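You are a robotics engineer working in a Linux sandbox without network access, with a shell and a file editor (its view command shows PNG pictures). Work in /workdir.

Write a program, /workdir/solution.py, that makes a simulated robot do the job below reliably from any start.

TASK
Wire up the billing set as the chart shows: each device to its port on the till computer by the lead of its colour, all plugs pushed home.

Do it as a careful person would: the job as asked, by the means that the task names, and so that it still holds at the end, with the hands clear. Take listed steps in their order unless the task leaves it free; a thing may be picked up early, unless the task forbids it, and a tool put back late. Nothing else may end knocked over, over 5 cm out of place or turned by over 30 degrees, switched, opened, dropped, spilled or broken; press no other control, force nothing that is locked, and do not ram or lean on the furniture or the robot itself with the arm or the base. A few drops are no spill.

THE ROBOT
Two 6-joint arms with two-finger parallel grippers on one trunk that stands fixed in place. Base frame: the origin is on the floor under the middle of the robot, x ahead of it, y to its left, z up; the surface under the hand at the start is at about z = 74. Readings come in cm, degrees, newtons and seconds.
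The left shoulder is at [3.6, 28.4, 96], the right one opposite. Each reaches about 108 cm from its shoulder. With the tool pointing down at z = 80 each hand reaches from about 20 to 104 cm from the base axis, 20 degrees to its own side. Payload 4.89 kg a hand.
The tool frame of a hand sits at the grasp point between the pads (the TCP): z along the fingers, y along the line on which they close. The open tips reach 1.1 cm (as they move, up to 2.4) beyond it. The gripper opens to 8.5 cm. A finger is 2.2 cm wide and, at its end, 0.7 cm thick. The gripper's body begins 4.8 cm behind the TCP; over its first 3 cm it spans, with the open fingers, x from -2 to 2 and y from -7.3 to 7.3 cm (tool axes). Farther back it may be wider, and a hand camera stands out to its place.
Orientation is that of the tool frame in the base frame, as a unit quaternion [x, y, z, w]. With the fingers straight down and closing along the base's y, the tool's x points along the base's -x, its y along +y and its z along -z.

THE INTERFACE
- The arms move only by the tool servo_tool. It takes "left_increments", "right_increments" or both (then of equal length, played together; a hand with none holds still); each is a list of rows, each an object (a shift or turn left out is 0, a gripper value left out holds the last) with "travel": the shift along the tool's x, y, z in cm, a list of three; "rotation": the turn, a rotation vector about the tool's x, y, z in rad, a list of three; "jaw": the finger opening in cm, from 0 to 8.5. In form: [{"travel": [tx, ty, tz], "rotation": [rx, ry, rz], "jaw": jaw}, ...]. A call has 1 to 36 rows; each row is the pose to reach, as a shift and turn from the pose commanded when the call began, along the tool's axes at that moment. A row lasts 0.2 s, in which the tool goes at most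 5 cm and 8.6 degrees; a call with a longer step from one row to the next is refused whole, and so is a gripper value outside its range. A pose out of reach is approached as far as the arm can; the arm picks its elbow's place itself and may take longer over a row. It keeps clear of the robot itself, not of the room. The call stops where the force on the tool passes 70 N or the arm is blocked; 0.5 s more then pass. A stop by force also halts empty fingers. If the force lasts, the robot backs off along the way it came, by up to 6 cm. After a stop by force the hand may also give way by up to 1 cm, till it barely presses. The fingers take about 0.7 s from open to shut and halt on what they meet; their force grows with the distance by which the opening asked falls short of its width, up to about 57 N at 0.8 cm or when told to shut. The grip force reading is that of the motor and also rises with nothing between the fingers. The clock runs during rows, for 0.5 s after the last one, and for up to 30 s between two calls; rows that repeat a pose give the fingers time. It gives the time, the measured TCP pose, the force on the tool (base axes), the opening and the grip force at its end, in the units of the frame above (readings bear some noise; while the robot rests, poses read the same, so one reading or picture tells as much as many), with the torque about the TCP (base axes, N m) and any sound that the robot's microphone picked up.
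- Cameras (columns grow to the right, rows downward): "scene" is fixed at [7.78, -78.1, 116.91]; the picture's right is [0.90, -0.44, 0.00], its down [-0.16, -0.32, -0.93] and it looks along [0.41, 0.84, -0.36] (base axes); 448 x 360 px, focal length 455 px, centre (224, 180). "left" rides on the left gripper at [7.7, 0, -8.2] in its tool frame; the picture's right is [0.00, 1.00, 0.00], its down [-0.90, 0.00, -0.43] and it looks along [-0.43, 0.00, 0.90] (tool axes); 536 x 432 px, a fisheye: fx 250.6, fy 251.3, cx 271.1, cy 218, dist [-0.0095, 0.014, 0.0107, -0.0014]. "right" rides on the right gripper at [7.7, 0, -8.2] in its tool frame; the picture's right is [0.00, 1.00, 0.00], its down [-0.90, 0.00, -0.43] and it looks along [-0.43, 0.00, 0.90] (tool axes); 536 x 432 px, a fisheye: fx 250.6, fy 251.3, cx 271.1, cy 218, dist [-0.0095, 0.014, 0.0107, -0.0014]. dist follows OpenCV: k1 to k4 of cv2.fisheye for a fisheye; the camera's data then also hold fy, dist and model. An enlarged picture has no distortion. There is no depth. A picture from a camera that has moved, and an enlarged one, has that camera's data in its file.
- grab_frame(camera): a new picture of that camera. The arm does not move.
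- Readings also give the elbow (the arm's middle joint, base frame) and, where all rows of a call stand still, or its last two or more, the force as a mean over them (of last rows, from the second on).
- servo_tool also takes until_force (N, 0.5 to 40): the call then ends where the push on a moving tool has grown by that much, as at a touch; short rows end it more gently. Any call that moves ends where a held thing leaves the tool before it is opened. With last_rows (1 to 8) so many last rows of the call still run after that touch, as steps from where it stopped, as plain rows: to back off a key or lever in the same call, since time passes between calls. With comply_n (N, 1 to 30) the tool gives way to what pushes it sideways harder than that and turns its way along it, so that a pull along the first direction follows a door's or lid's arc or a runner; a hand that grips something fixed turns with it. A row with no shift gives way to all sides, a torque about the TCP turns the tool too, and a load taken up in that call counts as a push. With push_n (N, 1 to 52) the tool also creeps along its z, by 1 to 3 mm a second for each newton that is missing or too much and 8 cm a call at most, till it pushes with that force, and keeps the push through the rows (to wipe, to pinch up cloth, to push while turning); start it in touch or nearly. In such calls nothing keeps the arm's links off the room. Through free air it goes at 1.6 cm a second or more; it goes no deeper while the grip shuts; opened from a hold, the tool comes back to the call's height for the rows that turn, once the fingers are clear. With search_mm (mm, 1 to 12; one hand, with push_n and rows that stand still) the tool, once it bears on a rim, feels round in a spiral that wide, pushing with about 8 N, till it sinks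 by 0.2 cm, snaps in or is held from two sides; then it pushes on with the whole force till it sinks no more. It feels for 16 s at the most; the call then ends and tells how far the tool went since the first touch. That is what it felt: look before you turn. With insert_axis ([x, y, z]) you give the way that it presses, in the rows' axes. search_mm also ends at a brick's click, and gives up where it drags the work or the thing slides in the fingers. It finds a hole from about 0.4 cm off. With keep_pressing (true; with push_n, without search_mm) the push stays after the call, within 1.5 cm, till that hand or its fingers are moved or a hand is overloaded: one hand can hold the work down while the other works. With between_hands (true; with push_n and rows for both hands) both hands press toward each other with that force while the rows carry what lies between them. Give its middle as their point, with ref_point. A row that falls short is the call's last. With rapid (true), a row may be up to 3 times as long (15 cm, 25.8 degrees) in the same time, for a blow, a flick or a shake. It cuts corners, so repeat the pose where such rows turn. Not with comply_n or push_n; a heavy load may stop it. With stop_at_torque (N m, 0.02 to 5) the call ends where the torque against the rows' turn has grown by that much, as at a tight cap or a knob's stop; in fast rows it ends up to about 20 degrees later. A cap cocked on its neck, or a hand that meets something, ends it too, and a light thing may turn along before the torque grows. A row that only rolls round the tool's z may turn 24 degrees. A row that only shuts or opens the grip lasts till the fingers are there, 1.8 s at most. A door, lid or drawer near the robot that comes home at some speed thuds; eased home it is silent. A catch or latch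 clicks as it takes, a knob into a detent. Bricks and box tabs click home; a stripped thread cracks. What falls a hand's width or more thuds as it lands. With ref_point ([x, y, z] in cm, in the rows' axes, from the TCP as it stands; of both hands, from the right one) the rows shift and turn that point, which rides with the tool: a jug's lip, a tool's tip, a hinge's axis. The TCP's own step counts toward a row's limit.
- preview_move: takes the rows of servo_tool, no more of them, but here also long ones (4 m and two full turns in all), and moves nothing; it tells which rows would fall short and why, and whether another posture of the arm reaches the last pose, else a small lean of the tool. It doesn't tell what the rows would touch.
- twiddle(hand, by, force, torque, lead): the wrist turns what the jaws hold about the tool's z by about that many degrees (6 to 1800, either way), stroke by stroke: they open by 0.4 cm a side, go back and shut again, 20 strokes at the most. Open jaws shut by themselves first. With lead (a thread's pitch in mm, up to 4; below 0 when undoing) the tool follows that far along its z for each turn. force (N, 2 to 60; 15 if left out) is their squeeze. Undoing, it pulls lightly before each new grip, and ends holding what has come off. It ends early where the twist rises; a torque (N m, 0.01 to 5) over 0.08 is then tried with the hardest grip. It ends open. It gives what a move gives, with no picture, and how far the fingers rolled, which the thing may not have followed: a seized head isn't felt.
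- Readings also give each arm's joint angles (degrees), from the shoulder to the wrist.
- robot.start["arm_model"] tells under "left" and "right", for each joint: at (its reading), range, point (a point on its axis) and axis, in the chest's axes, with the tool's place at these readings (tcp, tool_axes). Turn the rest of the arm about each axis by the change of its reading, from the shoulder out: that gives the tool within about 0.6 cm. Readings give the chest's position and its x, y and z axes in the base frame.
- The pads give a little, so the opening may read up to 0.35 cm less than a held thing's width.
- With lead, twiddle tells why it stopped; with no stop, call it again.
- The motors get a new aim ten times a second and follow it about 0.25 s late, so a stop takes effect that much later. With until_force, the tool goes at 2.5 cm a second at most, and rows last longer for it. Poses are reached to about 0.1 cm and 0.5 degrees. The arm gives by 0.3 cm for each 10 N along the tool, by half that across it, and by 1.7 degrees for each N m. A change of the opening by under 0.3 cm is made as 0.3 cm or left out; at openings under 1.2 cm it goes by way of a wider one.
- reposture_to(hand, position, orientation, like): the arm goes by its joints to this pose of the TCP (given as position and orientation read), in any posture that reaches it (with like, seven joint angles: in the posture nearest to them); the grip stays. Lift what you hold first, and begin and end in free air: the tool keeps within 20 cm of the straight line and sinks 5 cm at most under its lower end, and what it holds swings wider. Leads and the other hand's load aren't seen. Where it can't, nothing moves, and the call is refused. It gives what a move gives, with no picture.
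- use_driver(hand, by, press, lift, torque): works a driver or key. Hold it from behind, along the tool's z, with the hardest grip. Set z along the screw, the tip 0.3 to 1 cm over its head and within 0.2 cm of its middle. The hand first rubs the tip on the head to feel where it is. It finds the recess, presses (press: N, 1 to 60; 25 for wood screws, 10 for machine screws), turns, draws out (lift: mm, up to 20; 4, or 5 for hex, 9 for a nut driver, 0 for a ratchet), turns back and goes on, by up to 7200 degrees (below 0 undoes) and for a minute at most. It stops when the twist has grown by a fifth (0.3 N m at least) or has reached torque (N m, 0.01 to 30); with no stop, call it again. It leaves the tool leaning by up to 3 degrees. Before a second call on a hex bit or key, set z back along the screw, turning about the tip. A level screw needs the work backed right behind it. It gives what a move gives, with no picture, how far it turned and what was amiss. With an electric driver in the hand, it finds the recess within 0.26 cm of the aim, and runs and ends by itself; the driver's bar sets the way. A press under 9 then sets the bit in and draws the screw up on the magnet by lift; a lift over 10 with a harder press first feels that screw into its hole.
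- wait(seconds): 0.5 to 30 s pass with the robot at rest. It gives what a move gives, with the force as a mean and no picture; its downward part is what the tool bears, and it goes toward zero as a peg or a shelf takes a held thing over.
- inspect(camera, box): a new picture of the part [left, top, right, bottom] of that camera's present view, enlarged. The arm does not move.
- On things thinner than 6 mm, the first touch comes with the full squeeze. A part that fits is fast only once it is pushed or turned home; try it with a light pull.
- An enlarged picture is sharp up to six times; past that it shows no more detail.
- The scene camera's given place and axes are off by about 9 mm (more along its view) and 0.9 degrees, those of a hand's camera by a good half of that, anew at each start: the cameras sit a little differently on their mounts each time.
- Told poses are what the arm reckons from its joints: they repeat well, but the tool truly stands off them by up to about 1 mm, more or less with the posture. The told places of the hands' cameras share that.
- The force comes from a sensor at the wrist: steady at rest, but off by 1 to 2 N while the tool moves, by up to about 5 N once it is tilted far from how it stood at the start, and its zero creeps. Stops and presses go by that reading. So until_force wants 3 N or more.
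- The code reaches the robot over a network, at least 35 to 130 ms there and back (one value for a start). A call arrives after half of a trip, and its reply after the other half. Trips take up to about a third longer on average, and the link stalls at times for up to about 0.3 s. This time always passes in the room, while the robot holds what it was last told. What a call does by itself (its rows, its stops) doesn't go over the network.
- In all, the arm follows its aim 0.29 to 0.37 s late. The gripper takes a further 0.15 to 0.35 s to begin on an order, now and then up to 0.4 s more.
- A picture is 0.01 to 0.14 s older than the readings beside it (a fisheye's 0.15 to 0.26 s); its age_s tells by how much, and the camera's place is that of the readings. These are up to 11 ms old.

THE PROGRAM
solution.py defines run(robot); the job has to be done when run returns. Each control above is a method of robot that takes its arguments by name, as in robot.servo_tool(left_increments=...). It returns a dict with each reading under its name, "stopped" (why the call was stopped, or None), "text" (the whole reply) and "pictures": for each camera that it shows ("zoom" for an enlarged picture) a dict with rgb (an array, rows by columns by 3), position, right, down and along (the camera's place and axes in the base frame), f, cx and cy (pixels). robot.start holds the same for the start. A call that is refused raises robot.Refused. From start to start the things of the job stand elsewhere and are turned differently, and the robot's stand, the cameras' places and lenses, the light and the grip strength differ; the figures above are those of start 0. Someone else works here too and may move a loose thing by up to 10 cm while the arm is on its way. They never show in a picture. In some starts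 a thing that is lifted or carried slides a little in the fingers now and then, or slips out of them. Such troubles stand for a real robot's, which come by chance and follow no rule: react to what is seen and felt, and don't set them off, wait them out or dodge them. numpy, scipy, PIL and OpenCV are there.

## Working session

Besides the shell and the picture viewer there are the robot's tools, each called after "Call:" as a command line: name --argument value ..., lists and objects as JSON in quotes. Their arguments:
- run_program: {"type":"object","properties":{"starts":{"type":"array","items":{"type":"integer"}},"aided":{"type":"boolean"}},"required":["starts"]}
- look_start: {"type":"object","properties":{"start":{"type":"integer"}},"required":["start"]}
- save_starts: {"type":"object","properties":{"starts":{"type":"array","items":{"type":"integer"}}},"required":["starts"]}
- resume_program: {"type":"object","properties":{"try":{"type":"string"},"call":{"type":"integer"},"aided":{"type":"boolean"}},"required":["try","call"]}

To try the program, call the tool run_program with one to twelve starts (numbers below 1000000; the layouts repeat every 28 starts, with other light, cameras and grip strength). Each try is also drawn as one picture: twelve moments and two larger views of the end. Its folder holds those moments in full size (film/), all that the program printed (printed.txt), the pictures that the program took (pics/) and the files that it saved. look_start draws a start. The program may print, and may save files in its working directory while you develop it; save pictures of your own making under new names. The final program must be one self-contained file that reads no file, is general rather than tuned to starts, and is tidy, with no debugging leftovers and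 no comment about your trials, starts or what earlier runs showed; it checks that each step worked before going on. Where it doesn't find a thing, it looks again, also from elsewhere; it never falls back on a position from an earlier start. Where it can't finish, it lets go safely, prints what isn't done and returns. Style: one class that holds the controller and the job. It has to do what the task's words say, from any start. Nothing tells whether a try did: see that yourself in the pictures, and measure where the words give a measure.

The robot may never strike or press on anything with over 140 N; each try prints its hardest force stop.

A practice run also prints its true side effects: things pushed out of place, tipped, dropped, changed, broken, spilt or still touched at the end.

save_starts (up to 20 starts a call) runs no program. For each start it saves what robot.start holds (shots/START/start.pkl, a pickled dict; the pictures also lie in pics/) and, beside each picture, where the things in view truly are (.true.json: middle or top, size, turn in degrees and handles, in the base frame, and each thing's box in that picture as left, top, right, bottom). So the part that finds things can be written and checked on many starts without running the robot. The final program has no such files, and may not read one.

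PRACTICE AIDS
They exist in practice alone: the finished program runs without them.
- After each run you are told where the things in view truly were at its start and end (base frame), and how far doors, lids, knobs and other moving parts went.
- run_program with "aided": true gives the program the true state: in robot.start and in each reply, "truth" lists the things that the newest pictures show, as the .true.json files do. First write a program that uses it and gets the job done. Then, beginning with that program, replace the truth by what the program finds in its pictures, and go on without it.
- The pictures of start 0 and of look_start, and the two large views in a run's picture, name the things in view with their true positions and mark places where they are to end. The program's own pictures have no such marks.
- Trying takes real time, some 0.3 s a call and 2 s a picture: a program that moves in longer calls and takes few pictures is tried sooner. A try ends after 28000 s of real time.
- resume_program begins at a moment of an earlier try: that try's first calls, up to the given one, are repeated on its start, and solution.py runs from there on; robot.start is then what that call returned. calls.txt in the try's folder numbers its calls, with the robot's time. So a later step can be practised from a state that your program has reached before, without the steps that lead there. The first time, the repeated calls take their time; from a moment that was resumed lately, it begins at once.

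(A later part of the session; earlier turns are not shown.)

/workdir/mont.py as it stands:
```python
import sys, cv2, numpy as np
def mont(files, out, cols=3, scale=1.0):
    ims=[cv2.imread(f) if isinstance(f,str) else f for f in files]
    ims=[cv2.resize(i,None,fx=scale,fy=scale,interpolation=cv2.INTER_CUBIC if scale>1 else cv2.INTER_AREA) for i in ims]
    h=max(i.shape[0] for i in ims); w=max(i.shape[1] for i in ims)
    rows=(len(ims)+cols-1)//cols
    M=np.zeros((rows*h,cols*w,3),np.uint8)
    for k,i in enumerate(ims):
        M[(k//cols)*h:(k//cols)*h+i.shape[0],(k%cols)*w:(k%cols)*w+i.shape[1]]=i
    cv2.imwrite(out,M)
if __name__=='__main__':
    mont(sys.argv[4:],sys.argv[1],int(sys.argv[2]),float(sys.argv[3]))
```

```bash
cd /workdir && cat src/b_table.py src/b_ugrip.py
```

```text
def table_grid(low, high):
    """Points at the height of a lying plug, a cell apart, between two corners."""
    x, y = np.meshgrid(np.arange(low[0], high[0], CELL), np.arange(low[1], high[1], CELL), indexing="ij")
    return np.stack([x, y, np.full_like(x, LYING_Z)], axis=-1)


def bare_table(top):
    """What a picture of the table from above would show without the leads and devices."""
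    bright, shade = top.sum(-1), chroma(top)
    usual = np.median(shade[bright >= np.median(bright)], axis=0)
    plain = (np.linalg.norm(shade - usual, axis=-1) < 0.25) & (bright > 0.25 * np.median(bright))
    plain = cv2.erode(plain.astype(np.float32), np.ones((3, 3), np.uint8))[..., None]
    spread = cv2.GaussianBlur(np.dstack([top * plain, plain]), (0, 0), 1 / CELL) + 1e-4
    filled = np.where(plain, top, spread[..., :3] / spread[..., 3:])
    return cv2.medianBlur(filled.astype(np.uint8), 45).astype(np.float32), spread[..., 3] > 0.03


def lead_masks(view, grid):
    """For each colour, how strongly a lead of that colour shows at each grid point (1 is sure)."""
    soft = cv2.GaussianBlur(view["rgb"], (0, 0), view["f"] / 700)
    top = np.nan_to_num(sample(soft, project(view, grid)))
    seen = top.any(-1)
    top[~seen] = np.median(top[seen], axis=0) if seen.any() else 0
    ground, near_table = bare_table(top)
    red, green, blue = np.moveaxis(np.log((top + 8) / (ground + 8)), -1, 0)
    signs = {"red": [(red - green - 0.15) / 0.35, (red - blue - 0.1) / 0.35],
             "green": [(green - red - 0.12) / 0.3, (green - blue + 0.1) / 0.2],
             "blue": [(blue - red - 0.3) / 0.45, (blue - green - 0.15) / 0.3],
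             "yellow": [(red - blue - 0.3) / 0.35, (green - blue - 0.25) / 0.35, (red - green + 0.2) / 0.08],
             "white": [(blue - 0.08) / 0.17, (blue - red - 0.03) / 0.09, (red + 0.12) / 0.12]}
    return {colour: np.maximum(np.min(tests, axis=0), 0) * (seen & near_table)
            for colour, tests in signs.items()}


def on_grid(mask, grid, points):
    """A mask's values at points of the table; 0 off the grid."""
    return np.nan_to_num(sample(mask, ((points[..., :2] - grid[0, 0, :2]) / CELL)[..., ::-1]))


def patch_points(ahead, left):
    return np.array(list(itertools.product(ahead, left, [0.0])))


def plug_scores(mask, grid, places, colour, eye):
    """How well a plug with its cable behind it fits the mask at each of the places."""
    width, thickness, _ = PLUG[colour]
    ahead, left = (np.stack([np.cos(yaw), np.sin(yaw)], axis=-1)
                   for yaw in (np.radians(places[:, 2]), np.radians(places[:, 2] + 90)))
    slant = (places[:, :2] - eye[:2]) / (eye[2] - LYING_Z) * (thickness - 0.3)
    ahead = ahead * (BODY + abs((slant * ahead).sum(1, keepdims=True))) / 2
    left = left * (width + abs((slant * left).sum(1, keepdims=True))) / 2

    def cover(along, across):
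        local = patch_points(along, across)
        points = places[:, None, :2] + local[:, :1] * ahead[:, None] + local[:, 1:2] * left[:, None]
        return on_grid(mask, grid, points).reshape(len(places), len(along), len(across))

    body = cover(np.linspace(-0.88, 0.88, 7), np.linspace(-0.78, 0.78, 4)).mean((1, 2))
    flanks = cover(np.linspace(-0.8, 0.8, 4), (-1.3, 1.3)).mean((1, 2))
    ends = cover((-1.18, 1.18), (-0.8, 0.8)).mean((1, 2))
    cable = cover((-1.4, -1.8, -2.2), (-0.25, 0, 0.25)).max(2).mean(1)
    beyond = cover((1.6, 2.0), (-0.2, 0, 0.2)).mean((1, 2))
    return body - 0.5 * flanks - 0.4 * ends + 0.3 * (cable - beyond)


def find_plugs(mask, grid, colour, eyes):
    """The plugs that a colour's mask shows, as (score, place), the best first."""
    mask = cv2.GaussianBlur(np.minimum(mask, 1), (0, 0), 0.8)
    bulk = cv2.GaussianBlur(mask, (0, 0), 0.55 / CELL)
    peaks = grid[(bulk > 0.42) & (bulk == cv2.dilate(bulk, np.ones((15, 15), np.uint8)))]
    found = []
    for peak in peaks[:25]:
        eye = min(eyes, key=lambda eye: np.linalg.norm(eye - peak))
        place = np.array([*peak[:2], 0.0])
        for shift, turns in ((0.9, np.arange(0, 360, 12)), (0.3, np.arange(-9, 10, 3)),
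                             (0.1, np.arange(-3, 4))):
            shifts = np.linspace(-shift, shift, 7)
            places = place + np.array(list(itertools.product(shifts, shifts, turns)))
            scores = plug_scores(mask, grid, places, colour, eye)
            place = places[scores.argmax()]
        found.append((scores.max(), np.array([*place[:2], wrap(place[2])])))
    plugs = []
    for score, place in sorted(found, key=lambda plug: -plug[0]):
        if score > 0.7 and all(np.linalg.norm(place[:2] - other[:2]) > 1.6 for _, other in plugs):
            plugs.append((score, place))
    return plugs


def trace_cable(masks, grid, colour, start, end):
    """The course of a lead between two points: along its colour, else under other leads."""
    any_lead = np.minimum(np.max(list(masks.values()), axis=0), 1)
    cost = 1 / (0.02 + np.minimum(masks[colour], 2) + 0.15 * any_lead)[::2, ::2]
    points = grid[::2, ::2].reshape(-1, 3)
    index = np.arange(cost.size).reshape(cost.shape)
    pairs = [(index[1:], index[:-1], 1), (index[:, 1:], index[:, :-1], 1),
             (index[1:, 1:], index[:-1, :-1], 1.41), (index[1:, :-1], index[:-1, 1:], 1.41)]
    a, b, length = (np.concatenate(part) for part in
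                    zip(*[(a.ravel(), b.ravel(), np.full(a.size, length)) for a, b, length in pairs]))
    graph = coo_matrix((length * (cost.flat[a] + cost.flat[b]), (a, b)), shape=(cost.size,) * 2)
    first, last = (np.linalg.norm(points[:, :2] - point[:2], axis=1).argmin() for point in (start, end))
    before = dijkstra(graph, directed=False, indices=last, return_predecessors=True)[1]
    course = [first]
    while course[-1] != last:
        course.append(before[course[-1]])
    return points[course]


def covered_by(masks, grid, colour, course):
    """For each other colour, about the length of this lead's course that it lies on."""
    own = on_grid(masks[colour], grid, course)
    hidden = np.maximum(1 - own / (0.6 * np.median(own) + 1e-3), 0) * 2 * CELL
    others = [other for other in masks if other != colour]
    shown = np.array([on_grid(masks[other], grid, course) for other in others])
    return {other: hidden[(shown.argmax(0) == k) & (shown[k] > 0.6)].sum() for k, other in enumerate(others)}


def grasp_pose(place, height, tilt=TILT):
    """The tool's pose that takes what lies at a place, with the fingertips at this height."""
    axes = tool_axes(place[2], tilt)
    return located(place, TABLE_Z + height, [-0.2, 0, 0]) - FINGERTIP * axes[:, 2], axes


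def raised(pose, height):
    return pose[0] + UP * height, pose[1]


def hand_axes(tool):
    """The axes (ahead, left, up) of a plug that was taken as it lay flat."""
    return tool @ tool_axes(0, TILT).T


def plugging_pose(socket, grip, gap):
    """The tool's pose that holds a plug's body this far in front of a socket.

    A grip is the plug's (ahead, left, up, pitch) from the TCP, in the hand's axes.
    """
    axes = tool_axes(socket[2], TILT - grip[3])
    return located(socket, SOCKET_Z, [-BODY / 2 - gap, 0, 0]) - hand_axes(axes) @ grip[:3], axes


def gripper_points(opening):
    """Points on the outside of the gripper and its camera, in tool axes."""
    rings = [(1.1, opening / 2 + 0.7, 0), (1.1, opening / 2 + 1.4, 3.0), (1.4, opening / 2 + 3.1, 3.8),
             (1.4, opening / 2 + 3.1, 5.8), (2.0, 6.5, 8.5), (3.8, 6.0, 11)]
    points = [(a * x, b * y, FINGERTIP - back) for x, y, back in rings
              for a in (-1, 0, 1) for b in (-1, 1)]
    return np.array(points + list(itertools.product((6, 10), (-3, 0, 3), (-6.5,))))


def clearance(points, blocks):
    """The least level distance from the points to any block that reaches up to them."""
    least = 20.0
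    for place, (setback, depth, width, height) in blocks:
        local = (points - located(place, TABLE_Z, [setback + depth / 2, 0, 0])) @ level_axes(place[2])
        outside = abs(local[local[:, 2] < height + 0.3, :2]) - (depth / 2, width / 2)
        if len(outside):
            least = min(least, outside.max(1).min())
    return least


def crowding(masks, grid, colour, place, width):
    """The area (cm2) of other leads where the fingers would close on a place."""
    across = np.arange(-width / 2 - 1.4, width / 2 + 1.4, CELL)
    points = located(place, 0, patch_points(np.arange(-1.4, 1.0, CELL), across))
    return sum((on_grid(mask, grid, points) > 0.8).sum() * CELL ** 2
               for other, mask in masks.items() if other != colour)


def find_cable(mask, grid, place):
    """The place of the cable that runs by a place, or None."""
    local = (grid[mask > 0.8] - located(place, LYING_Z, [0, 0, 0])) @ level_axes(place[2])
    local = local[(abs(local[:, 0]) < 1.5) & (abs(local[:, 1]) < 1.3)]
    if len(local) < 40:
        return None
    slope, left = np.polyfit(local[:, 0], local[:, 1], 1)
    return beside(place, left) + (0, 0, np.degrees(np.arctan(slope)))


def rim_points(colour, grow):
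    """Points round a socket's rim, grown by so much, as (ahead, left, up)."""
    w, h = np.divide(RIM[colour], 2)
    if colour == "white":
        angles = np.linspace(0, 2 * np.pi, 24, endpoint=False)
        return (w + grow) * np.stack([0 * angles, np.cos(angles), np.sin(angles)], axis=-1)
    run = np.linspace(-0.8, 0.8, 6)
    half = np.array([(0, t * w, h + grow) for t in run] + [(0, w + grow, t * h) for t in run])
    return np.concatenate([half, -half])


def find_rim(view, place, colour, reach):
    """The score (up to 1) and place of the best thin, bright rim of a socket near a place."""
    pixels_per_cm = view["f"] / np.linalg.norm(located(place, SOCKET_Z, [0, 0, 0]) - view["eye"])
    for blur, span, count in ((0.03, reach, int(reach / 0.03) | 1), (0.015, 0.08, 17)):
        light = np.log(cv2.GaussianBlur(view["rgb"].min(-1), (0, 0), blur * pixels_per_cm) + 10)
        steps = np.linspace(-span, span, count)
        shifts = patch_points(steps, steps)[:, None]
        inner, line, outer = (
            sample(light, project(view, located(place, SOCKET_Z, shifts + rim_points(colour, grow))))
            for grow in (-0.13, 0, 0.13))
        ridge = np.nan_to_num(line - np.maximum(inner, outer))
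        scores = (np.tanh(ridge / 0.2) + 0.1 * np.tanh(ridge)).mean(1) / 1.1
        place = np.array([*located(place, 0, shifts[scores.argmax(), 0])[:2], place[2]])
    return scores.max(), place


def drawn_along(end, start, target, length):
    """Where a lead's end comes to lie when a point this far along the lead is drawn to a target."""
    if length < 1:
        return np.array([*target[:2], end[2]])
    for point in np.linspace(start[:2], target[:2], 6)[1:]:
        behind = end[:2] - point
        if np.linalg.norm(behind) > length:
            end = np.r_[point + behind * length / np.linalg.norm(behind), np.degrees(np.arctan2(*behind[::-1]))]
    return end
```

```bash
cd /workdir && cat src/c_core.py src/d_job.py src/z_dev.py
```

```text
class Wiring:
    """Drives the two hands and their cameras, and does the job with them."""

    def __init__(self, robot):
        self.robot = robot
        self.reading = robot.start
        self.aim = {hand: self.pose(hand) for hand in HANDS}
        self.lens = {hand: (robot.start["pictures"][hand], self.pose(hand)) for hand in HANDS}
        self.mount = {hand: np.zeros(6) for hand in HANDS}
        self.shades = {hand: dict(LABEL_CHROMA) for hand in HANDS}
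        self.counter = np.zeros(3)
        self.till = None
        self.devices = {}
        self.grid, self.masks, self.plugs, self.courses = None, {}, {}, {}
        self.grips = {}
        self.filled = set()
        self.setbacks = dict.fromkeys(COLOURS, 0.0)

    # ----- moving -----

    def pose(self, hand):
        return (np.array(self.reading[f"{hand}_position"], float),
                Rotation.from_quat(self.reading[f"{hand}_orientation"]).as_matrix())

    def force(self, hand):
        return np.array(self.reading[f"{hand}_contact_force"], float)

    def offset(self, hand, pose):
        """The shift and turn from the commanded pose to another, in tool axes."""
        position, axes = self.aim[hand]
        return (pose[0] - position) @ axes, Rotation.from_matrix(axes.T @ pose[1]).as_rotvec()

    def move(self, goals, jaws=None, step=4.0, hold=1, touching=False, **options):
        """Take the hands straight to their poses, together; tells whether they got there."""
        offsets = {hand: self.offset(hand, pose) for hand, pose in goals.items()}
        count = max(max(np.linalg.norm(shift) / step, np.degrees(np.linalg.norm(turn)) / 7.5)
                    for shift, turn in offsets.values())
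        count = int(np.clip(np.ceil(count), 1, 36 - hold))
        parts = [k / count for k in range(1, count + 1)] + [1] * hold
        for hand, (shift, turn) in offsets.items():
            jaw = {"jaw": jaws[hand]} if jaws and hand in jaws else {}
            options[f"{hand}_increments"] = [
                {"travel": (shift * part).tolist(), "rotation": (turn * part).tolist(), **jaw}
                for part in parts]
        self.reading = self.robot.servo_tool(**options)
        arrived = not self.reading["stopped"]
        for hand, goal in goals.items():
            self.aim[hand] = goal
            shift, turn = self.offset(hand, self.pose(hand))
            astray = np.linalg.norm(shift) > 0.4 or np.linalg.norm(turn) > 0.04
            if self.reading["stopped"] or (astray and not touching):
                self.aim[hand], arrived = self.pose(hand), False
            elif not touching:
                self.aim[hand] = (goal[0] + goal[1] @ shift / 3,
                                  goal[1] @ Rotation.from_rotvec(turn / 3).as_matrix())
        return arrived

    def reaches(self, hand, *poses):
        """Whether the hand could go through these poses from where it is."""
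        rows = [{"travel": shift.tolist(), "rotation": turn.tolist()}
                for shift, turn in (self.offset(hand, pose) for pose in poses)]
        reply = self.robot.preview_move(**{f"{hand}_increments": rows})
        return "every row is in reach" in reply["text"]

    def parked(self, hand):
        return np.array([38.0, self.till[1] + SIDE[hand] * 34, 102.0]), tool_axes(0, 0)

    # ----- looking -----

    def look(self, hand, target, half):
        """An enlarged picture round a point, from a box that is 2 * half pixels wide."""
        lens, (then_position, then_axes) = self.lens[hand]
        position, axes = self.pose(hand)
        seen = then_position + then_axes @ ((target - position) @ axes) - lens["position"]
        right, down, along = np.array([lens["right"], lens["down"], lens["along"]]) @ seen
        across = max(np.hypot(right, down), 1e-6)
        pixel = np.array([right, down]) / across * np.arctan2(across, along) * lens["f"]
        size = np.array(lens["rgb"].shape[1::-1])
        pixel = np.clip(pixel + (lens["cx"], lens["cy"]), half, size - half).astype(int)
        box = [*(pixel - half).tolist(), *(pixel + half).tolist()]
        zoom = self.robot.inspect(camera=hand, box=box)["pictures"]["zoom"]
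        view = {"rgb": zoom["rgb"].astype(np.float32), "f": zoom["f"], "tool": (position, axes),
                "centre": np.array([zoom["cx"], zoom["cy"]]),
                "told": (np.array(zoom["position"]),
                         np.array([zoom["right"], zoom["down"], zoom["along"]]))}
        return remounted(view, self.mount[hand])

    def find_till(self):
        """Find the row of port labels, from one place after another."""
        for x, y in ((40, 0), (36, 16), (36, -16), (50, 0), (32, 0)):
            self.move({hand: (np.array([x, y + SIDE[hand] * 14, 99.0]), tool_axes(0, 28))
                       for hand in HANDS}, hold=2)
            views = [self.look(hand, np.array([x + 17, y + SIDE[hand] * 9, LABEL_Z]), 150)
                     for hand in HANDS]
            score, place = max((find_labels(view, (x + 17, y, 0), (12, 26), PORTS, LABEL_CHROMA)
                                for view in views), key=lambda found: found[0])
            if score > 2:
                self.till = place
                return
        raise RuntimeError("the till was not found")

    def calibrate(self, hand):
        """Work out how this hand's camera sits on its mount, from four views of the till."""
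        side = SIDE[hand]
        for distance in (23, 25, 21):
            self.mount[hand] = np.zeros(6)
            views, places = [], []
            for yaw, tilt in ((0, 12), (side * 28, 25), (0, 40), (-side * 38, 25)):
                target = located(self.till, LABEL_Z, [0, 0, 0])
                self.move({hand: viewpoint(target, distance, yaw, tilt),
                           OTHER[hand]: self.parked(OTHER[hand])}, hold=2)
                view = self.look(hand, target, 125)
                score, place = find_labels(view, self.till, (4, 14), PORTS, LABEL_CHROMA)
                if score > 1.5:
                    views.append(view)
                    places.append(place)
            if len(views) >= 3:
                mount, place, misfit = fit_mount(views, places)
                self.note("mount", hand, mount, place, misfit)
                if misfit < 0.08:
                    self.mount[hand], self.till = mount, place
                    views = [remounted(view, mount) for view in views]
                    self.shades[hand] = {
                        colour: np.nanmedian([label_shade(view, beside(place, offset)) for view in views], 0)
                        for colour, offset in PORTS.items()}
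                    return
            self.find_till()
        raise RuntimeError(f"the {hand} camera could not be calibrated")

    def find_devices(self, hand):
        """Find the labels of the devices on this hand's side of the till."""
        side = SIDE[hand]
        wanted = [colour for colour in COLOURS if DEVICE_HAND[colour] == hand]
        for offset, tilt in ((22, 22), (28, 14), (16, 14), (34, 28)):
            target = located(self.till, LABEL_Z, [0, side * offset, 0])
            self.move({hand: viewpoint(target, 27, 0, tilt)}, hold=2)
            view = self.look(hand, target, 130)
            for colour in list(wanted):
                score, place = find_labels(view, beside(self.till, side * 26), (9, 15), {colour: 0},
                                           self.shades[hand])
                place, misfit = fit_label(view, place, colour)
                self.note("device", colour, score, place, misfit)
                if score > 0.4 and misfit < 0.12:
                    self.devices[colour] = place
                    wanted.remove(colour)
            if not wanted:
                return

    def note(self, *words):
        pass

    # ----- the leads on the table -----

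    def socket(self, colour, end):
        return beside(self.till, PORTS[colour]) if end == "till" else self.devices[colour]

    def open_ends(self, colour):
        return [end for end in ("device", "till") if (colour, end) not in self.filled]

    def blocks(self):
        """The housings, and the edge of the next work place on the left."""
        places = {"till": self.till, **self.devices}
        return [(place, block) for name, place in places.items() for block in BLOCKS[name]] + [
            (beside(self.counter, 45), (-35, 50, 18, 14))]

    def survey(self, shift=(0, 0)):
        """Look down on the counter with both cameras; note where the plugs and cables lie."""
        spots = {hand: np.array([shift[0], shift[1] + SIDE[hand] * 17 - 3, 0]) for hand in HANDS}
        self.move({hand: (located(self.counter, 95, spot - (7.5, 0, 0)), tool_axes(0, 0))
                   for hand, spot in spots.items()}, dict.fromkeys(HANDS, 8.5), hold=2)
        views = [self.look(hand, located(self.counter, TABLE_Z, spot - (11, 0, 0)), 150)
                 for hand, spot in spots.items()]
        self.grid = grid = table_grid(self.counter[:2] - (31, 38), self.counter[:2] + (8, 34.5))
        left, right = (lead_masks(view, grid) for view in views)
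        on_left = grid[..., 1] > self.counter[1] + shift[1] - 3
        self.masks = {colour: np.where(on_left, left[colour], right[colour]) for colour in COLOURS}
        self.plugs, self.courses = {}, {}
        for colour in COLOURS:
            seated = [located(self.socket(*key), LYING_Z, [-BODY / 2, 0, 0])
                      for key in sorted(self.filled) if key[0] == colour]
            found = [place for score, place in
                     find_plugs(self.masks[colour], grid, colour, [view["eye"] for view in views])
                     if all(np.linalg.norm(place[:2] - point[:2]) > 2.5 for point in seated)
                     and clearance(located(place, LYING_Z, [[0, 0, 0]]), self.blocks()) > 0]
            self.plugs[colour] = sorted(found[:2 - len(seated)], key=lambda place: -place[1])
            ends = self.plugs[colour] + seated
            if len(ends) == 2:
                self.courses[colour] = trace_cable(self.masks, grid, colour, *ends)
        self.note("survey", {c[0]: [np.round(p, 1) for p in v] for c, v in self.plugs.items() if v})

    def can_take(self, hand, place, width, margin=0.0):
        """Whether the housings and the arm's own base leave room to take something at a place."""
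        position, axes = grasp_pose(place, 0.35)
        wrist = position - 27 * axes[:, 2]
        bearing = np.degrees(np.arctan2(*(wrist[:2] - ARM_BASE[hand])[::-1]))
        return (np.linalg.norm(wrist[:2] - ARM_BASE[hand]) > 28.5 + 2 * margin
                and abs(wrap(place[2]) - bearing) < 160 and abs(wrap(place[2])) < 175
                and clearance(position + gripper_points(width + 1.4) @ axes.T, self.blocks()) > 0.4 + margin)

    def hands_for(self, colour, places, margin=0.0):
        """Which hand takes which of a lead's loose plugs (the left one first); None if one can't."""
        width = PLUG[colour][0]
        if len(places) == 2 and places[0][1] - places[1][1] > 28:
            handles = dict(zip(HANDS, places))
            fits = all(self.can_take(hand, place, width, margin) for hand, place in handles.items())
            return handles if fits else None
        first = DEVICE_HAND[colour]
        for hand, place in zip((first, OTHER[first]) * len(places),
                               np.repeat(places[::SIDE[first]], 2, axis=0)):
            if self.can_take(hand, place, width, margin):
                return {hand: place}
        return None

    def in_way(self, colour, place):
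        """How badly a plug at a place would lie under this lead once it is plugged in (0 to 2)."""
        sockets = np.array([self.socket(colour, end)[:2] for end in ("till", "device")])
        sockets[:, 0] = np.maximum(sockets[:, 0], self.till[0]) - 4
        around = np.linalg.norm(sockets - place[:2], axis=1).sum()
        within = sockets[:, 1].min() - 4 < place[1] < sockets[:, 1].max() + 4
        return within * (np.clip((41 - around) / 4, 0, 1) + (place[0] > self.till[0] - 8))

    def trouble(self, colour):
        """How awkward it would be to wire this lead next."""
        places = self.plugs[colour]
        loose = [other for other in COLOURS if other != colour and self.open_ends(other)]
        covers = covered_by(self.masks, self.grid, colour, self.courses[colour])
        return (3 * sum(covers[other] > 0.25 for other in loose)
                + 2 * sum(self.in_way(colour, place) for other in loose for place in self.plugs[other])
                + sum(min(crowding(self.masks, self.grid, colour, place, PLUG[colour][0]), 2)
                      for place in places)
                + 1.0 * (self.hands_for(colour, places) is None)
                - 0.1 * (self.courses[colour][:, 0].mean() - self.till[0])
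                + 1.5 * self.setbacks[colour] - 5 * (len(places) == 1))

    def plan_tug(self, colour):
        """Where to take a lead and where to draw it so that its plugs come free.

        Gives the hand, the place and width of what it takes, and the place to draw that to.
        """
        course, plugs, width = self.courses[colour], self.plugs[colour], PLUG[colour][0]
        arc = np.r_[0, np.cumsum(np.linalg.norm(np.diff(course, axis=0), axis=1))]
        arc *= min(1, (LEAD_SPAN + 1) / arc[-1])
        handles = [(place, width, length) for place, length in zip(plugs, (0, arc[-1]))]
        for k in np.searchsorted(arc, np.arange(6, arc[-1] - 7, 2.0)):
            along = course[k - 6] - course[k + 6]
            yaw = np.degrees(np.arctan2(along[1], along[0]))
            handles += [(np.array([*course[k, :2], wrap(yaw + turn)]), CABLE, arc[k]) for turn in (0, 180)]
        best = (np.inf, None)
        for place, size, length in handles:
            hand = "left" if place[1] > 0 else "right"
            crowd = crowding(self.masks, self.grid, colour, place, size)
            if not self.can_take(hand, place, size) or (size == CABLE and crowd > 0.1):
                continue
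            for way, distance in itertools.product(range(0, 360, 30), (4, 7, 10, 14, 18)):
                target = place + distance * heading(way)
                cost = distance + 4 * (size == CABLE) + 5 * crowd + 0.05 * abs(place[2])
                if cost > best[0]:
                    continue
                ends = [drawn_along(end, place, target, slack) for end, slack in
                        zip([*plugs, course[-1]], (length, arc[-1] - length))]
                if len(plugs) == 1 and np.linalg.norm(ends.pop()[:2] - course[-1, :2]) > 0:
                    continue
                cost += sum(8 * crowding(self.masks, self.grid, colour, end, width) for end in ends)
                cost += 0.5 * sum(abs(np.linalg.norm(end[:2] - target[:2]) - slack)
                                  for end, slack in zip(ends, (length, arc[-1] - length)))
                ends.sort(key=lambda end: -end[1])
                if (cost < best[0] and all(map(self.on_counter, [target, *ends]))
                        and self.can_take(hand, target, size, 0.5) and self.hands_for(colour, ends, 1.5)):
                    best = (cost, (hand, place, size, target))
        return best[1]

    def on_counter(self, place):
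        return -27 < place[0] - self.counter[0] < 0 and -31 < place[1] - self.counter[1] < 31

    # ----- handling -----

    def take(self, colour, handles, width):
        """Close the hands on a lead at {hand: place}, on its plugs or, if that thin, its cable."""
        cable = width == CABLE
        tilt = 2.0 if cable else TILT
        goals = {hand: raised(grasp_pose(place, 0, tilt), 9) for hand, place in handles.items()}
        if not all(self.reaches(hand, pose, raised(pose, -9)) for hand, pose in goals.items()):
            return False
        idle = {hand: self.parked(hand) for hand in HANDS if hand not in handles}
        if not self.move({**goals, **idle}, dict.fromkeys(handles, width + 1.4), hold=2):
            return False
        places = {}
        for hand, place in handles.items():
            view = self.look(hand, located(place, LYING_Z, [0, 0, 0]), 85)
            grid = table_grid(place[:2] - 6, place[:2] + 6)
            masks = lead_masks(view, grid)
            found = ([find_cable(masks[colour], grid, place)] if cable else
                     [seen for _, seen in find_plugs(masks[colour], grid, colour, [view["eye"]])])
            found = [seen for seen in found if seen is not None and np.linalg.norm(seen[:2] - place[:2]) < 1.5
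                     and abs(wrap(seen[2] - place[2])) < 25 and self.can_take(hand, seen, width, -0.3)]
            self.note("close", hand, colour, place, found)
            if not found:
                return False
            places[hand] = found[0]
            crowded = crowding(masks, grid, colour, found[0], width) > 0.1
            goals[hand] = grasp_pose(found[0], 0.08 if cable else 0.6 if crowded else 0.33, tilt)
        self.move({hand: raised(pose, 2) for hand, pose in goals.items()}, hold=0)
        self.move(goals, step=0.5, until_force=10)
        if all(self.pose(hand)[0][2] < pose[0][2] + 0.25 for hand, pose in goals.items()):
            self.move({hand: self.aim[hand] for hand in goals}, dict.fromkeys(goals, 0.0), hold=3, touching=True)
        self.note("grasp", {hand: (self.width(hand), self.pose(hand)[0][2] - goals[hand][0][2] , goals[hand][0][2], self.force(hand)) for hand in goals})
        if any(abs(self.width(hand) - width) > 0.18 for hand in goals):
            self.release(dict.fromkeys(goals, width + 1.4))
            return False
        for hand, place in places.items():
            position, axes = self.pose(hand)
            centre = located(place, TABLE_Z + PLUG[colour][1] / 2, [0, 0, 0])
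            self.grips[hand] = np.r_[(centre - position) @ hand_axes(axes) * (1, 0, 1), 0]
        return True

    def width(self, hand):
        return self.reading[f"{hand}_width"]

    def holds(self, hand, colour):
        return hand in self.grips and abs(self.width(hand) - PLUG[colour][0]) < 0.25

    def release(self, openings):
        """Open the hands by so much and lift them off."""
        self.move({hand: self.aim[hand] for hand in openings}, openings, hold=2, touching=True)
        self.move({hand: raised(self.aim[hand], max(89 - self.aim[hand][0][2], 0)) for hand in openings},
                  step=2.5, hold=0)
        for hand in openings:
            self.grips.pop(hand, None)

    def tug(self, colour):
        """Draw a lead across the table to where its plugs can be taken."""
        plan = self.plan_tug(colour)
        self.note("tug", colour, plan)
        if plan is None or not self.take(colour, {plan[0]: plan[1]}, plan[2]):
            return
        hand, place, width, target = plan
        start = self.aim[hand]
        end = (start[0] + np.r_[(target - place)[:2], 0.3], start[1])
        self.move({hand: raised(start, 1.8)}, step=1, hold=0)
        self.move({hand: raised(end, 1.5)}, step=1.2, hold=0)
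        self.move({hand: (np.r_[self.aim[hand][0][:2], end[0][2]], end[1])}, step=0.5, until_force=6)
        self.release({hand: width + 1.4})

    def carry(self, colour, hand):
        """Lift the held lead clear of the others and bring this hand's plug before its socket."""
        held = list(self.grips)
        poses = {other: raised(self.aim[other], 4) for other in held}
        self.move(poses, step=1.5, hold=0)
        covers = covered_by(self.masks, self.grid, colour, self.courses[colour])
        loops = [self.courses[other] for other, length in covers.items()
                 if length > 0.15 and not self.open_ends(other) and other in self.courses]
        self.note("carry", colour, {k[0]: v for k, v in covers.items() if v > 0.1})
        if len(held) == 2:
            middle = np.mean([pose[0] for pose in poses.values()], axis=0)
            half = min(np.linalg.norm(poses["left"][0] - middle), LEAD_SPAN / 2 - 0.8)
            x = min([middle[0], self.till[0] - 10] + [loop[:, 0].min() - 4 for loop in loops])
            x = max(x, 26)
            y = np.clip(middle[1], 0.9 * (26 - x), 0.9 * (x - 26))
            for z in (middle[2] + 1, 90)[0 if loops else 1:]:
                self.move({other: (np.array([x, y + SIDE[other] * half, z]), tool_axes(SIDE[other] * 90, TILT))
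                           for other in held}, step=2.5, hold=0)
        else:
            self.move({hand: raised(self.aim[hand], 5)}, step=2.5, hold=0)

    def present(self, colour, end, hand):
        """Bring a hand's plug over the place before a socket, the other hand to its side."""
        socket = self.socket(colour, end)
        above = raised(plugging_pose(socket, self.grips[hand], 7), 10)
        other = OTHER[hand]
        aside = self.parked(other)
        if other in self.grips:
            aside = (np.array([self.till[0] - 9, socket[1] + SIDE[other] * 27, 89]), tool_axes(0, TILT))
        return self.move({hand: above, other: aside}, step=2.5, hold=0)

    def sight(self, colour, end, hand, gap, reach):
        """Hold the plug this far before its socket and see where both are."""
        socket = self.socket(colour, end)
        self.move({hand: plugging_pose(socket, self.grips[hand], gap)}, step=2.5, hold=2)
        view = self.look(hand, located(socket, SOCKET_Z, [-gap / 2 - 1.2, 0, 0.3]), 70)
        score, place = find_rim(view, socket, colour, reach)
        self.note("rim", colour, end, score, place - socket)
        if score < 0.3:
            return False
        self.set_socket(colour, end, place)
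        return True

    def set_socket(self, colour, end, place):
        if end == "till":
            self.till = beside(place, -PORTS[colour])
        else:
            self.devices[colour] = place

    def push(self, colour, end, hand, offset):
        """Push the plug in, step by step, till it snaps home; a light device may slide first."""
        socket, grip, tip = self.socket(colour, end), self.grips[hand], PLUG[colour][2]
        ahead = heading(socket[2])
        gap = tip + 0.5
        home, axes = plugging_pose(socket, grip, 0)
        home = home + level_axes(socket[2]) @ (0, *offset)
        self.move({hand: (home - gap * ahead, axes)}, step=1, hold=2)
        miss = home - gap * ahead - self.pose(hand)[0]
        home = self.aim[hand][0] + gap * ahead + miss
        rest, load, snapped = self.force(hand), 0.0, False
        trace = []
        while load < 50 and gap > -12 and not snapped and self.holds(hand, colour):
            gap -= 0.45 if load < 6 else 0.22
            moved = self.move({hand: (home - gap * ahead, axes)}, step=0.25, touching=True)
            load = (rest - self.force(hand)) @ ahead
            snapped = "snap" in self.reading["text"]
            trace.append(f"{(self.pose(hand)[0] - home) @ ahead:.2f}:{load:.0f}")
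            if not moved:
                break
        self.note("push", colour, end, snapped, miss, " ".join(trace), self.force(hand) - rest, self.pose(hand)[0] - home)
        if not snapped:
            self.move({hand: (home - (tip + 1) * ahead, axes)}, step=0.5, touching=True)
            return False
        slid = (self.pose(hand)[0] - home) @ ahead
        self.move({hand: (home + slid * ahead, axes)}, step=0.3, touching=True)
        self.set_socket(colour, end, socket + slid * ahead)
        return True

    def plug_in(self, colour, end, hand):
        """Put the plug that a hand holds into a socket, and let go of it there."""
        if not self.present(colour, end, hand):
            return False
        tip = PLUG[colour][2]
        for offset in ((0, 0), (0, 0), (0, 0.22), (0, -0.22)):
            if not self.holds(hand, colour):
                return False
            if not (self.sight(colour, end, hand, tip + 3.5, 1.5) and self.sight(colour, end, hand, tip + 1.3, 0.5)):
                continue
            if self.push(colour, end, hand, offset):
                self.look(hand, located(self.socket(colour, end), SOCKET_Z, [-1.2, 0, 0.3]), 70)
                self.filled.add((colour, end))
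                self.release({hand: PLUG[colour][0] + 1.0})
                return True
        return False

    def lay_down(self, colour):
        """Put whatever the hands still hold back on the table."""
        self.note("lay down", list(self.grips))
        held = list(self.grips)
        if held:
            self.move({hand: (self.aim[hand][0] - (8, 0, 0), self.aim[hand][1]) for hand in held})
            self.move({hand: (np.r_[self.aim[hand][0][:2], 77.3], self.aim[hand][1]) for hand in held}, until_force=6)
            self.release(dict.fromkeys(held, PLUG[colour][0] + 1.4))

    def wire(self, colour):
        """One go at a lead: free it, or take its loose plugs and put them in."""
        handles = self.hands_for(colour, self.plugs[colour])
        if handles is None:
            self.tug(colour)
            return False
        if not self.take(colour, handles, PLUG[colour][0]):
            return False
        first = DEVICE_HAND[colour] if len(handles) == 2 else next(iter(handles))
        self.carry(colour, first)
        for end, hand in zip(self.open_ends(colour), (first, OTHER[first])[:len(handles)]):
            if not (self.holds(hand, colour) and self.plug_in(colour, end, hand)):
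                self.lay_down(colour)
                return False
        return True

    def run(self):
        self.find_till()
        for hand in HANDS:
            self.calibrate(hand)
            self.find_devices(hand)
        self.counter = np.array([*self.till[:2], 0.0])
        for _ in range(12):
            if not any(map(self.open_ends, COLOURS)):
                break
            self.survey()
            ready = [colour for colour in self.courses if self.open_ends(colour) and colour in self.devices]
            self.note("trouble", {colour[0]: self.trouble(colour) for colour in ready})
            if not ready:
                break
            colour = min(ready, key=self.trouble)
            if not self.wire(colour):
                self.setbacks[colour] += 0.3
        self.survey()
        self.move({hand: self.parked(hand) for hand in HANDS})
        self.note("END", sorted(set(itertools.product(COLOURS, ("till", "device"))) - self.filled))


import pickle, sys, time, traceback
np.set_printoptions(precision=2, suppress=True, linewidth=220)


class Tap:
    def __init__(s, robot):
        s.r, s.start, s.n, s.truth = robot, robot.start, 0, None
    def __getattr__(s, name):
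        def call(**kw):
            s.n += 1
            r = getattr(s.r, name)(**kw)
            if r.get('truth'): s.truth = r['truth']
            return r
        return call


def fmt(w):
    if isinstance(w, (float, np.floating)): return f'{w:.2f}'
    if isinstance(w, (list, tuple)): return '(' + ' '.join(map(fmt, w)) + ')'
    if isinstance(w, dict): return '{' + ' '.join(f'{k}:{fmt(v)}' for k, v in w.items()) + '}'
    return str(w)


class Dev(Wiring):
    def __init__(s, robot):
        s.log = open('log.txt', 'w'); s.views = []
        super().__init__(Tap(robot))
    def note(s, *words):
        s.log.write(f"[{s.robot.n} {s.reading['clock']:.0f}s] " + ' '.join(map(fmt, words)) + '\n'); s.log.flush()
    def look(s, hand, target, half):
        v = super().look(hand, target, half)
        m = {k: x for k, x in v.items() if k != 'rgb'}
        m.update(n=s.robot.n, tag=sys._getframe(1).f_code.co_name, hand=hand, target=target, mount=s.mount[hand], truth=s.robot.truth,
                 till=s.till, counter=s.counter, filled=set(s.filled), grip=s.grips.get(hand), end=sys._getframe(1).f_locals.get('end'), width=s.width(hand), devices=dict(s.devices), shades=s.shades[hand], colour=sys._getframe(1).f_locals.get('colour'))
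        s.views.append(m); pickle.dump(s.views, open('views.pkl', 'wb'))
        return v
    def move(s, goals, *a, **k):
        ok = super().move(goals, *a, **k)
        if not ok: s.note('SHORT', sys._getframe(1).f_code.co_name, s.reading['stopped'], {h: (g[0], s.pose(h)[0], s.force(h)) for h, g in goals.items()})
        if 'heard' in s.reading and 'snap' not in s.reading['text']: s.note('HEARD', sys._getframe(1).f_code.co_name, s.reading['heard'])
        return ok


def run(robot):
    Dev(robot).run()
```

```bash
cd /workdir && cat dv.py && ls runs/013_start0 runs/013_start0/film | head -50 && cut -c1-260 runs/013_start0/log.txt | head -120
```

```text
import glob,pickle,re,sys,time,json
exec(''.join(open(f).read() for f in sorted(glob.glob('/workdir/src/[ab]_*.py'))))
from mont import mont
np.set_printoptions(precision=2,suppress=True,linewidth=220)
def load(run,tag=None):
    out=[]
    for m,f in zip(pickle.load(open(run+'/views.pkl','rb')),sorted(glob.glob(run+'/pics/*_zoom.png'),key=lambda f:int(f.split('/')[-1].split('_')[0]))):
        if tag and m['tag'] not in tag.split(): continue
        m['rgb']=cv2.imread(f)[...,::-1].astype(np.float32); m['run']=run
        out.append(m)
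    return out
def runs(*pats):
    return sorted(sum((glob.glob(f'/workdir/runs/{p}') for p in pats),[]),key=lambda r:(r.split('/')[-1][:3],int(r.split('start')[-1])))
def bgr(v): return np.ascontiguousarray(np.clip(v['rgb'],0,255).astype(np.uint8)[...,::-1])
def up(im): return np.ascontiguousarray(im[::-1,::-1])
def segs(im,v,S,col=(0,255,255)):
    for a,b in project(v,S): cv2.line(im,tuple((a*16).astype(int)),tuple((b*16).astype(int)),col,1,cv2.LINE_AA,4)
    return im
def start_truth(run):
    s=int(run.split('start')[-1])%28
    return [t for t in json.load(open(f'/workdir/shots/{s}/pics/000_scene.true.json'))['things'] if t['name'].endswith('plug')]
def tops(r,scale=.9,cols=2,out='view/a.png',sel=None):
    V=load(r,'survey'); ims=[]
    for k,(a,b) in enumerate(zip(V[::2],V[1::2])):
        if sel and k not in sel: continue
        t=a['counter']; G=table_grid(t[:2]-[31,38],t[:2]+[8,36])
        im=np.where((G[...,1]>t[1]-3)[...,None],*[sample(v['rgb'],project(v,G)) for v in(a,b)])
        im=up(np.nan_to_num(im).astype(np.uint8)[...,::-1]); cv2.putText(im,f"{r.split('_')[-1]} n{a['n']}",(5,380),0,.7,(0,0,255),2); ims.append(im)
    if out: mont(ims,out,cols,scale)
    return ims
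runs/013_start0:
calls.txt
film
film.png
log.txt
pics
printed.txt
solution.py
views.pkl

runs/013_start0/film:
00_0s.png
01_26s.png
02_60s.png
03_82s.png
04_119s.png
05_156s.png
06_217s.png
07_268s.png
08_371s.png
09_457s.png
10_595s.png
11_627s.png
[11 12s] mount left [-0.27 -0.15  0.19 -0.   -0.01  0.01] [51.42  0.23  0.03] 0.01
[13 16s] device red 0.92 [54.39 15.82 -0.4 ] 0.01
[13 16s] device blue 0.99 [51.39 26.8   0.64] 0.02
[21 26s] mount right [ 0.46 -0.65  0.51  0.01 -0.02  0.  ] [51.35  0.15 -0.09] 0.01
[23 30s] device white 0.99 [ 50.14 -31.02  -0.72] 0.01
[23 30s] device green 0.75 [ 54.48 -14.92   1.56] 0.02
[23 30s] device yellow 0.93 [ 52.45 -23.43   0.01] 0.01
[26 32s] survey {r:([27.3 16.6 90. ] [ 26.8 -27.5 -93. ]) b:([37.6 24.1 94. ] [ 49.  -18.3 -76. ]) w:([37.4 15.  89. ] [ 36.9 -29.4 -91. ]) g:([45.4 19.7 72. ] [ 39.7 -23.1 -74. ]) y:([31.6 18.6 92. ] [ 32.1 -25.6 -89. ])}
[26 32s] trouble {r:9.99 b:10.77 w:8.37 g:5.42 y:7.94}
[30 36s] close left green [45.42 19.68 72.  ] ([45.38 19.78 76.  ])
[31 36s] close right green [ 39.72 -23.12 -74.  ] ([ 39.65 -23.15 -74.  ])
[34 41s] grasp {left:(2.00 0.01 76.73 [0.5 0.2 0.8]) right:(2.00 -0.00 77.00 [0.4 0.9 1.2])}
[35 42s] carry green {}
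[39 49s] rim green device 0.99 [-0.19 -0.01  0.  ]
[41 51s] rim green device 0.98 [-0.07 -0.02  0.  ]
[50 61s] push green device True [0.04 0.   0.03] -0.96:-0 -0.62:4 -0.40:9 -0.33:12 -0.18:18 -0.17:21 0.14:18 0.32:20 [-20.4  -0.4   5.2] [0.32 0.1  0.01]
[57 71s] rim green till 0.99 [0.05 0.11 0.  ]
[59 72s] rim green till 0.99 [-0.05  0.    0.  ]
[73 88s] push green till True [-0.06  0.   -0.02] -0.95:0 -0.58:2 -0.38:9 -0.32:12 -0.20:17 -0.12:20 -0.08:24 -0.06:35 -0.04:37 0.10:39 0.13:45 0.30:48 0.81:39 [-38.6   2.7   4.7] [ 0.81  0.07 -0.08]
[80 96s] survey {r:([27.3 16.7 90. ] [ 26.8 -27.5 -93. ]) b:([37.6 24.2 94. ] [ 49.  -18.3 -76. ]) w:([37.4 15.  89. ] [ 36.9 -29.4 -89. ]) y:([31.6 18.6 92. ] [ 32.1 -25.7 -89. ])}
[80 96s] trouble {r:5.76 b:3.25 w:6.42 y:6.02}
[84 100s] close left blue [37.62 24.18 94.  ] ([37.48 24.21 94.  ])
[85 100s] close right blue [ 48.95 -18.25 -76.  ] ([ 48.92 -18.29 -76.  ])
[88 105s] grasp {left:(1.67 0.05 76.73 [-0.2 -0.2  0.8]) right:(1.67 -0.01 76.73 [-0.5  0.7  1.7])}
[89 106s] carry blue {g:0.80}
[90 108s] SHORT carry stopped in row 4 (right hand): the held thing left the tool; the commanded pose is now the measured one {left:([29.75 24.15 81.74] [33.9  23.92 81.18] [0.2 1.1 0.8]) right:([ 29.75 -18.25  81.74] [ 39.79 -18.03  81.23] [0.2 0.6 0. ])}
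[94 115s] rim blue device 0.99 [-0.04  0.03  0.  ]
[96 116s] rim blue device 0.99 [0.03 0.   0.  ]
[103 124s] push blue device True [ 0.06  0.01 -0.02] -0.96:0 -0.71:5 -0.45:11 -0.32:15 -0.27:18 0.12:15 [-15.2   0.3   2.7] [ 0.12 -0.06 -0.07]
[107 129s] lay down (right)
[114 142s] survey {r:([27.3 16.6 90. ] [ 26.8 -27.5 -93. ]) b:([ 41.6  -7.9 -71. ]) w:([37.3 14.9 89. ] [ 36.9 -29.4 -91. ]) y:([31.6 18.6 92. ] [ 32.1 -25.7 -89. ])}
[114 142s] trouble {r:5.73 b:-1.02 w:7.57 y:4.02}
[117 145s] close left blue [ 41.55  -7.85 -71.  ] ([ 41.55  -8.02 -72.  ])
[120 150s] grasp {left:(1.67 -0.00 76.73 [ 0.6 -0.4  1.5])}
[121 152s] carry blue {g:0.60}
[125 158s] rim blue till 0.99 [-0.7   0.13  0.  ]
[127 159s] rim blue till 0.99 [-0.   -0.05  0.  ]
[133 166s] push blue till True [ 0.05  0.06 -0.01] -0.92:0 -0.64:4 -0.44:12 -0.34:16 -0.05:14 [-13.8  -0.3   3.2] [-0.05 -0.07  0.01]
[140 173s] survey {r:([27.3 16.7 90. ] [ 26.7 -27.5 -93. ]) w:([38.7 14.9 83. ] [ 36.9 -29.4 -88. ]) y:([31.6 18.6 92. ] [ 32.1 -25.7 -90. ])}
[140 173s] trouble {r:6.99 w:1.41 y:1.95}
[144 177s] close left white [38.65 14.95 83.  ] ([38.52 14.98 84.  ])
[145 177s] close right white [ 36.85 -29.39 -88.  ] ([ 36.82 -29.42 -89.  ])
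[148 182s] grasp {left:(1.28 0.02 76.73 [-0.2  0.1  1.4]) right:(1.31 0.07 76.73 [0.6 0.6 0.8])}
[149 184s] carry white {b:0.60 g:0.40}
[154 192s] rim white device 0.99 [-0.16  0.01  0.  ]
[156 193s] rim white device 0.99 [0. 0. 0.]
[168 208s] push white device True [ 0.05  0.03 -0.02] -0.95:-1 -0.61:3 -0.29:6 -0.01:5 0.55:4 0.96:3 1.33:5 1.69:10 1.70:18 1.96:14 2.09:17 [-16.8   0.    7. ] [ 2.09 -0.02  0.07]
[175 217s] rim white till 0.74 [-1.13  0.78  0.  ]
[177 218s] rim white till 0.99 [ 0.03 -0.02  0.  ]
[187 229s] push white till True [-0.01  0.05 -0.02] -1.00:-0 -0.63:3 -0.38:9 -0.24:9 -0.02:10 0.22:12 0.45:10 0.61:13 0.83:13 [-13.    0.9   3. ] [ 0.83 -0.02  0.02]
[194 236s] survey {r:([27.3 16.6 90. ] [ 26.8 -27.5 -93. ]) y:([31.6 18.6 92. ] [ 32.1 -25.7 -89. ])}
[194 236s] trouble {r:4.28 y:1.92}
[198 240s] close left yellow [31.58 18.61 92.  ] ([31.48 18.75 92.  ])
[199 240s] close right yellow [ 32.12 -25.65 -89.  ] ([ 32.02 -25.75 -89.  ])
[202 245s] grasp {left:(1.60 0.02 76.73 [0.  0.5 0.2]) right:(1.60 -0.01 76.73 [0.9 1.  0.8])}
[203 247s] carry yellow {}
[207 253s] rim yellow device 0.99 [-0.18  0.02  0.  ]
[209 255s] rim yellow device 0.98 [-0.02  0.02  0.  ]
[218 265s] push yellow device True [ 0.06 -0.    0.06] -1.33:-0 -0.88:1 -0.62:7 -0.37:3 -0.25:14 -0.14:17 -0.13:22 0.31:16 [-16.4   0.8   4.3] [ 0.31  0.01 -0.03]
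[225 274s] rim yellow till 0.99 [-0.3   0.07  0.  ]
[227 276s] rim yellow till 0.99 [-0.03  0.01  0.  ]
[239 289s] push yellow till True [ 0.02 -0.02  0.02] -1.36:-1 -0.89:0 -0.65:5 -0.28:7 -0.06:6 0.19:6 0.24:10 0.33:14 0.44:18 0.45:22 0.86:17 [-17.2  -2.3  -1.2] [ 0.86 -0.22 -0.01]
[246 297s] survey {r:([27.3 16.7 90. ] [ 26.8 -27.4 -93. ])}
[246 297s] trouble {r:2.46}
[250 301s] close left red [27.25 16.68 90.  ] ([27.15 16.71 90.  ])
[251 301s] close right red [ 26.75 -27.42 -93.  ] ([ 26.58 -27.52 -92.  ])
[254 306s] grasp {left:(1.67 -0.01 76.73 [0.2 1.  0.9]) right:(1.67 0.08 76.73 [0.8 0.8 0.6])}
[255 308s] carry red {}
[259 315s] rim red device 0.99 [-0.01  0.02  0.  ]
[261 316s] rim red device 0.99 [-0.01 -0.01  0.  ]
[271 327s] push red device False [-0.   -0.08 -0.01] -1.23:9 -1.16:15 -1.09:20 -0.98:25 -0.94:29 -0.87:34 -0.83:41 -0.78:44 -0.77:53 [-53.   -2.9   8.9] [-0.77 -0.02  0.11]
[274 330s] rim red device 0.99 [0.13 0.01 0.  ]
[276 332s] rim red device 0.99 [-0.   -0.03  0.  ]
[286 343s] push red device False [ 0.02  0.02 -0.06] -1.33:11 -1.27:15 -1.20:20 -1.12:26 -1.02:32 -0.97:35 -0.94:41 -0.94:48 -0.93:55 [-54.6  -3.7   9.9] [-0.93 -0.07  0.16]
[289 346s] rim red device 0.99 [-0.01  0.03  0.  ]
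[291 347s] rim red device 0.99 [0.01 0.02 0.  ]
[300 358s] push red device False [ 0.11 -0.03 -0.05] -1.42:14 -1.37:18 -1.26:23 -1.18:28 -1.13:34 -1.06:38 -0.99:46 -0.97:53 [-52.6  -3.4  13.1] [-0.97 -0.12  0.36]
[303 361s] rim red device 0.99 [0.02 0.01 0.  ]
[305 362s] rim red device 0.99 [-0.08  0.    0.  ]
[315 373s] push red device False [ 0.03  0.03 -0.11] -1.34:11 -1.29:16 -1.21:21 -1.14:27 -1.09:33 -1.03:36 -0.97:42 -0.92:47 -0.86:53 [-53.1  -3.3   6.2] [-0.86 -0.05  0.13]
[316 375s] lay down (left right)
[323 387s] survey {r:([43.3 16.  13. ] [ 35.6 -11.4 -18. ])}
[323 387s] trouble {r:4.17}
[326 390s] close left red [43.28 16.01 13.  ] ([43.45 16.05 12.  ])
[329 394s] grasp {left:(1.76 -0.01 77.00 [0.3 0.1 0.9])}
[330 396s] carry red {}
[334 400s] rim red device 0.99 [ 0.01 -0.    0.  ]
[336 401s] rim red device 0.99 [0.03 0.02 0.  ]
[346 412s] push red device False [0.17 0.08 0.03] -1.49:15 -1.42:20 -1.35:24 -1.30:31 -1.18:34 -1.13:40 -1.03:45 -0.91:50 -0.86:55 [-54.7  -3.7  12.8] [-0.86 -0.12  0.4 ]
[349 416s] rim red device 0.99 [ 0.02 -0.01  0.  ]
[351 417s] rim red device 0.99 [-0.02 -0.01  0.  ]
[361 428s] push red device False [ 0.09  0.04 -0.08] -1.43:14 -1.39:20 -1.30:26 -1.25:30 -1.15:36 -1.10:40 -0.98:44 -0.93:49 -0.85:54 [-54.5  -6.9   9.6] [-0.85 -0.25  0.3 ]
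[364 432s] rim red device 0.99 [0. 0. 0.]
[366 433s] rim red device 0.99 [0. 0. 0.]
[376 444s] push red device False [0.12 0.01 0.01] -1.49:15 -1.44:20 -1.36:25 -1.31:30 -1.19:35 -1.14:40 -1.00:44 -0.87:48 -0.80:52 [-52.  -12.7  11.1] [-0.8  -0.38  0.4 ]
[379 448s] rim red device 0.99 [ 0.02 -0.01  0.  ]
[381 449s] rim red device 0.99 [-0.02  0.03  0.  ]
[391 460s] push red device False [ 0.04  0.01 -0.05] -1.31:14 -1.25:17 -1.21:24 -1.12:28 -1.04:35 -0.98:38 -0.93:45 -0.83:49 -0.78:54 [-54.1 -15.1   6.6] [-0.78 -0.41  0.11]
[392 462s] lay down (left)
[399 470s] survey {r:([43.2 16.  -2. ] [ 35.9 -11.7 -47. ])}
[399 470s] trouble {r:4.91}
[402 472s] close left red [43.15 16.01 -2.  ] ([43.32 15.98 -3.  ])
[405 477s] grasp {left:(1.76 0.08 77.00 [0.4 0.4 0.8])}
[406 478s] carry red {}
[410 483s] rim red device 0.99 [-0.   -0.01  0.  ]
[412 484s] rim red device 0.99 [-0.01 -0.02  0.  ]
[424 497s] push red device False [ 0.01 -0.   -0.03] -1.20:10 -1.15:14 -1.03:18 -0.92:22 -0.75:27 -0.66:29 -0.58:34 -0.50:38 -0.48:43 -0.48:50 -0.41:52 [-52.5  -8.8  13. ] [-0.41 -0.4   0.26]
[427 501s] rim red device 0.99 [0.   0.07 0.  ]
[429 502s] rim red device 0.98 [0.07 0.09 0.  ]
[441 516s] push red device False [ 0.03 -0.07 -0.01] -0.87:0 -0.70:9 -0.57:10 -0.55:14 -0.52:23 -0.51:25 -0.50:30 -0.50:38 -0.49:44 -0.45:49 -0.45:58 [-57.8  -6.5  12.4] [-0.45 -0.26  0.09]
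[444 519s] rim red device 0.99 [-0.08 -0.06  0.  ]
[446 521s] rim red device 0.98 [ 0.01 -0.    0.  ]
[457 533s] push red device False [-0.   -0.05 -0.03] -0.94:1 -0.51:1 -0.42:10 -0.41:18 -0.41:25 -0.40:31 -0.40:38 -0.39:45 -0.33:48 -0.33:54 [-53.8  -2.2  11.3] [-0.33 -0.13 -0.  ]
[460 537s] rim red device 0.99 [0.03 0.01 0.  ]
[462 538s] rim red device 0.94 [-0.03 -0.01  0.  ]
[474 552s] push red device False [-0.03 -0.03 -0.03] -1.00:-1 -0.54:0 -0.37:8 -0.36:14 -0.35:20 -0.32:28 -0.29:33 -0.28:36 -0.24:41 -0.20:49 -0.19:54 [-53.7  -4.7  11.4] [-0.19 -0.25  0.08]
[475 554s] lay down (left)
[482 562s] survey {r:([42.7 16.2 -1. ] [ 35.9 -11.8 -51. ])}
[482 562s] trouble {r:4.50}
[485 564s] close left red [42.65 16.21 -1.  ] ([42.65 16.25 -2.  ])
```

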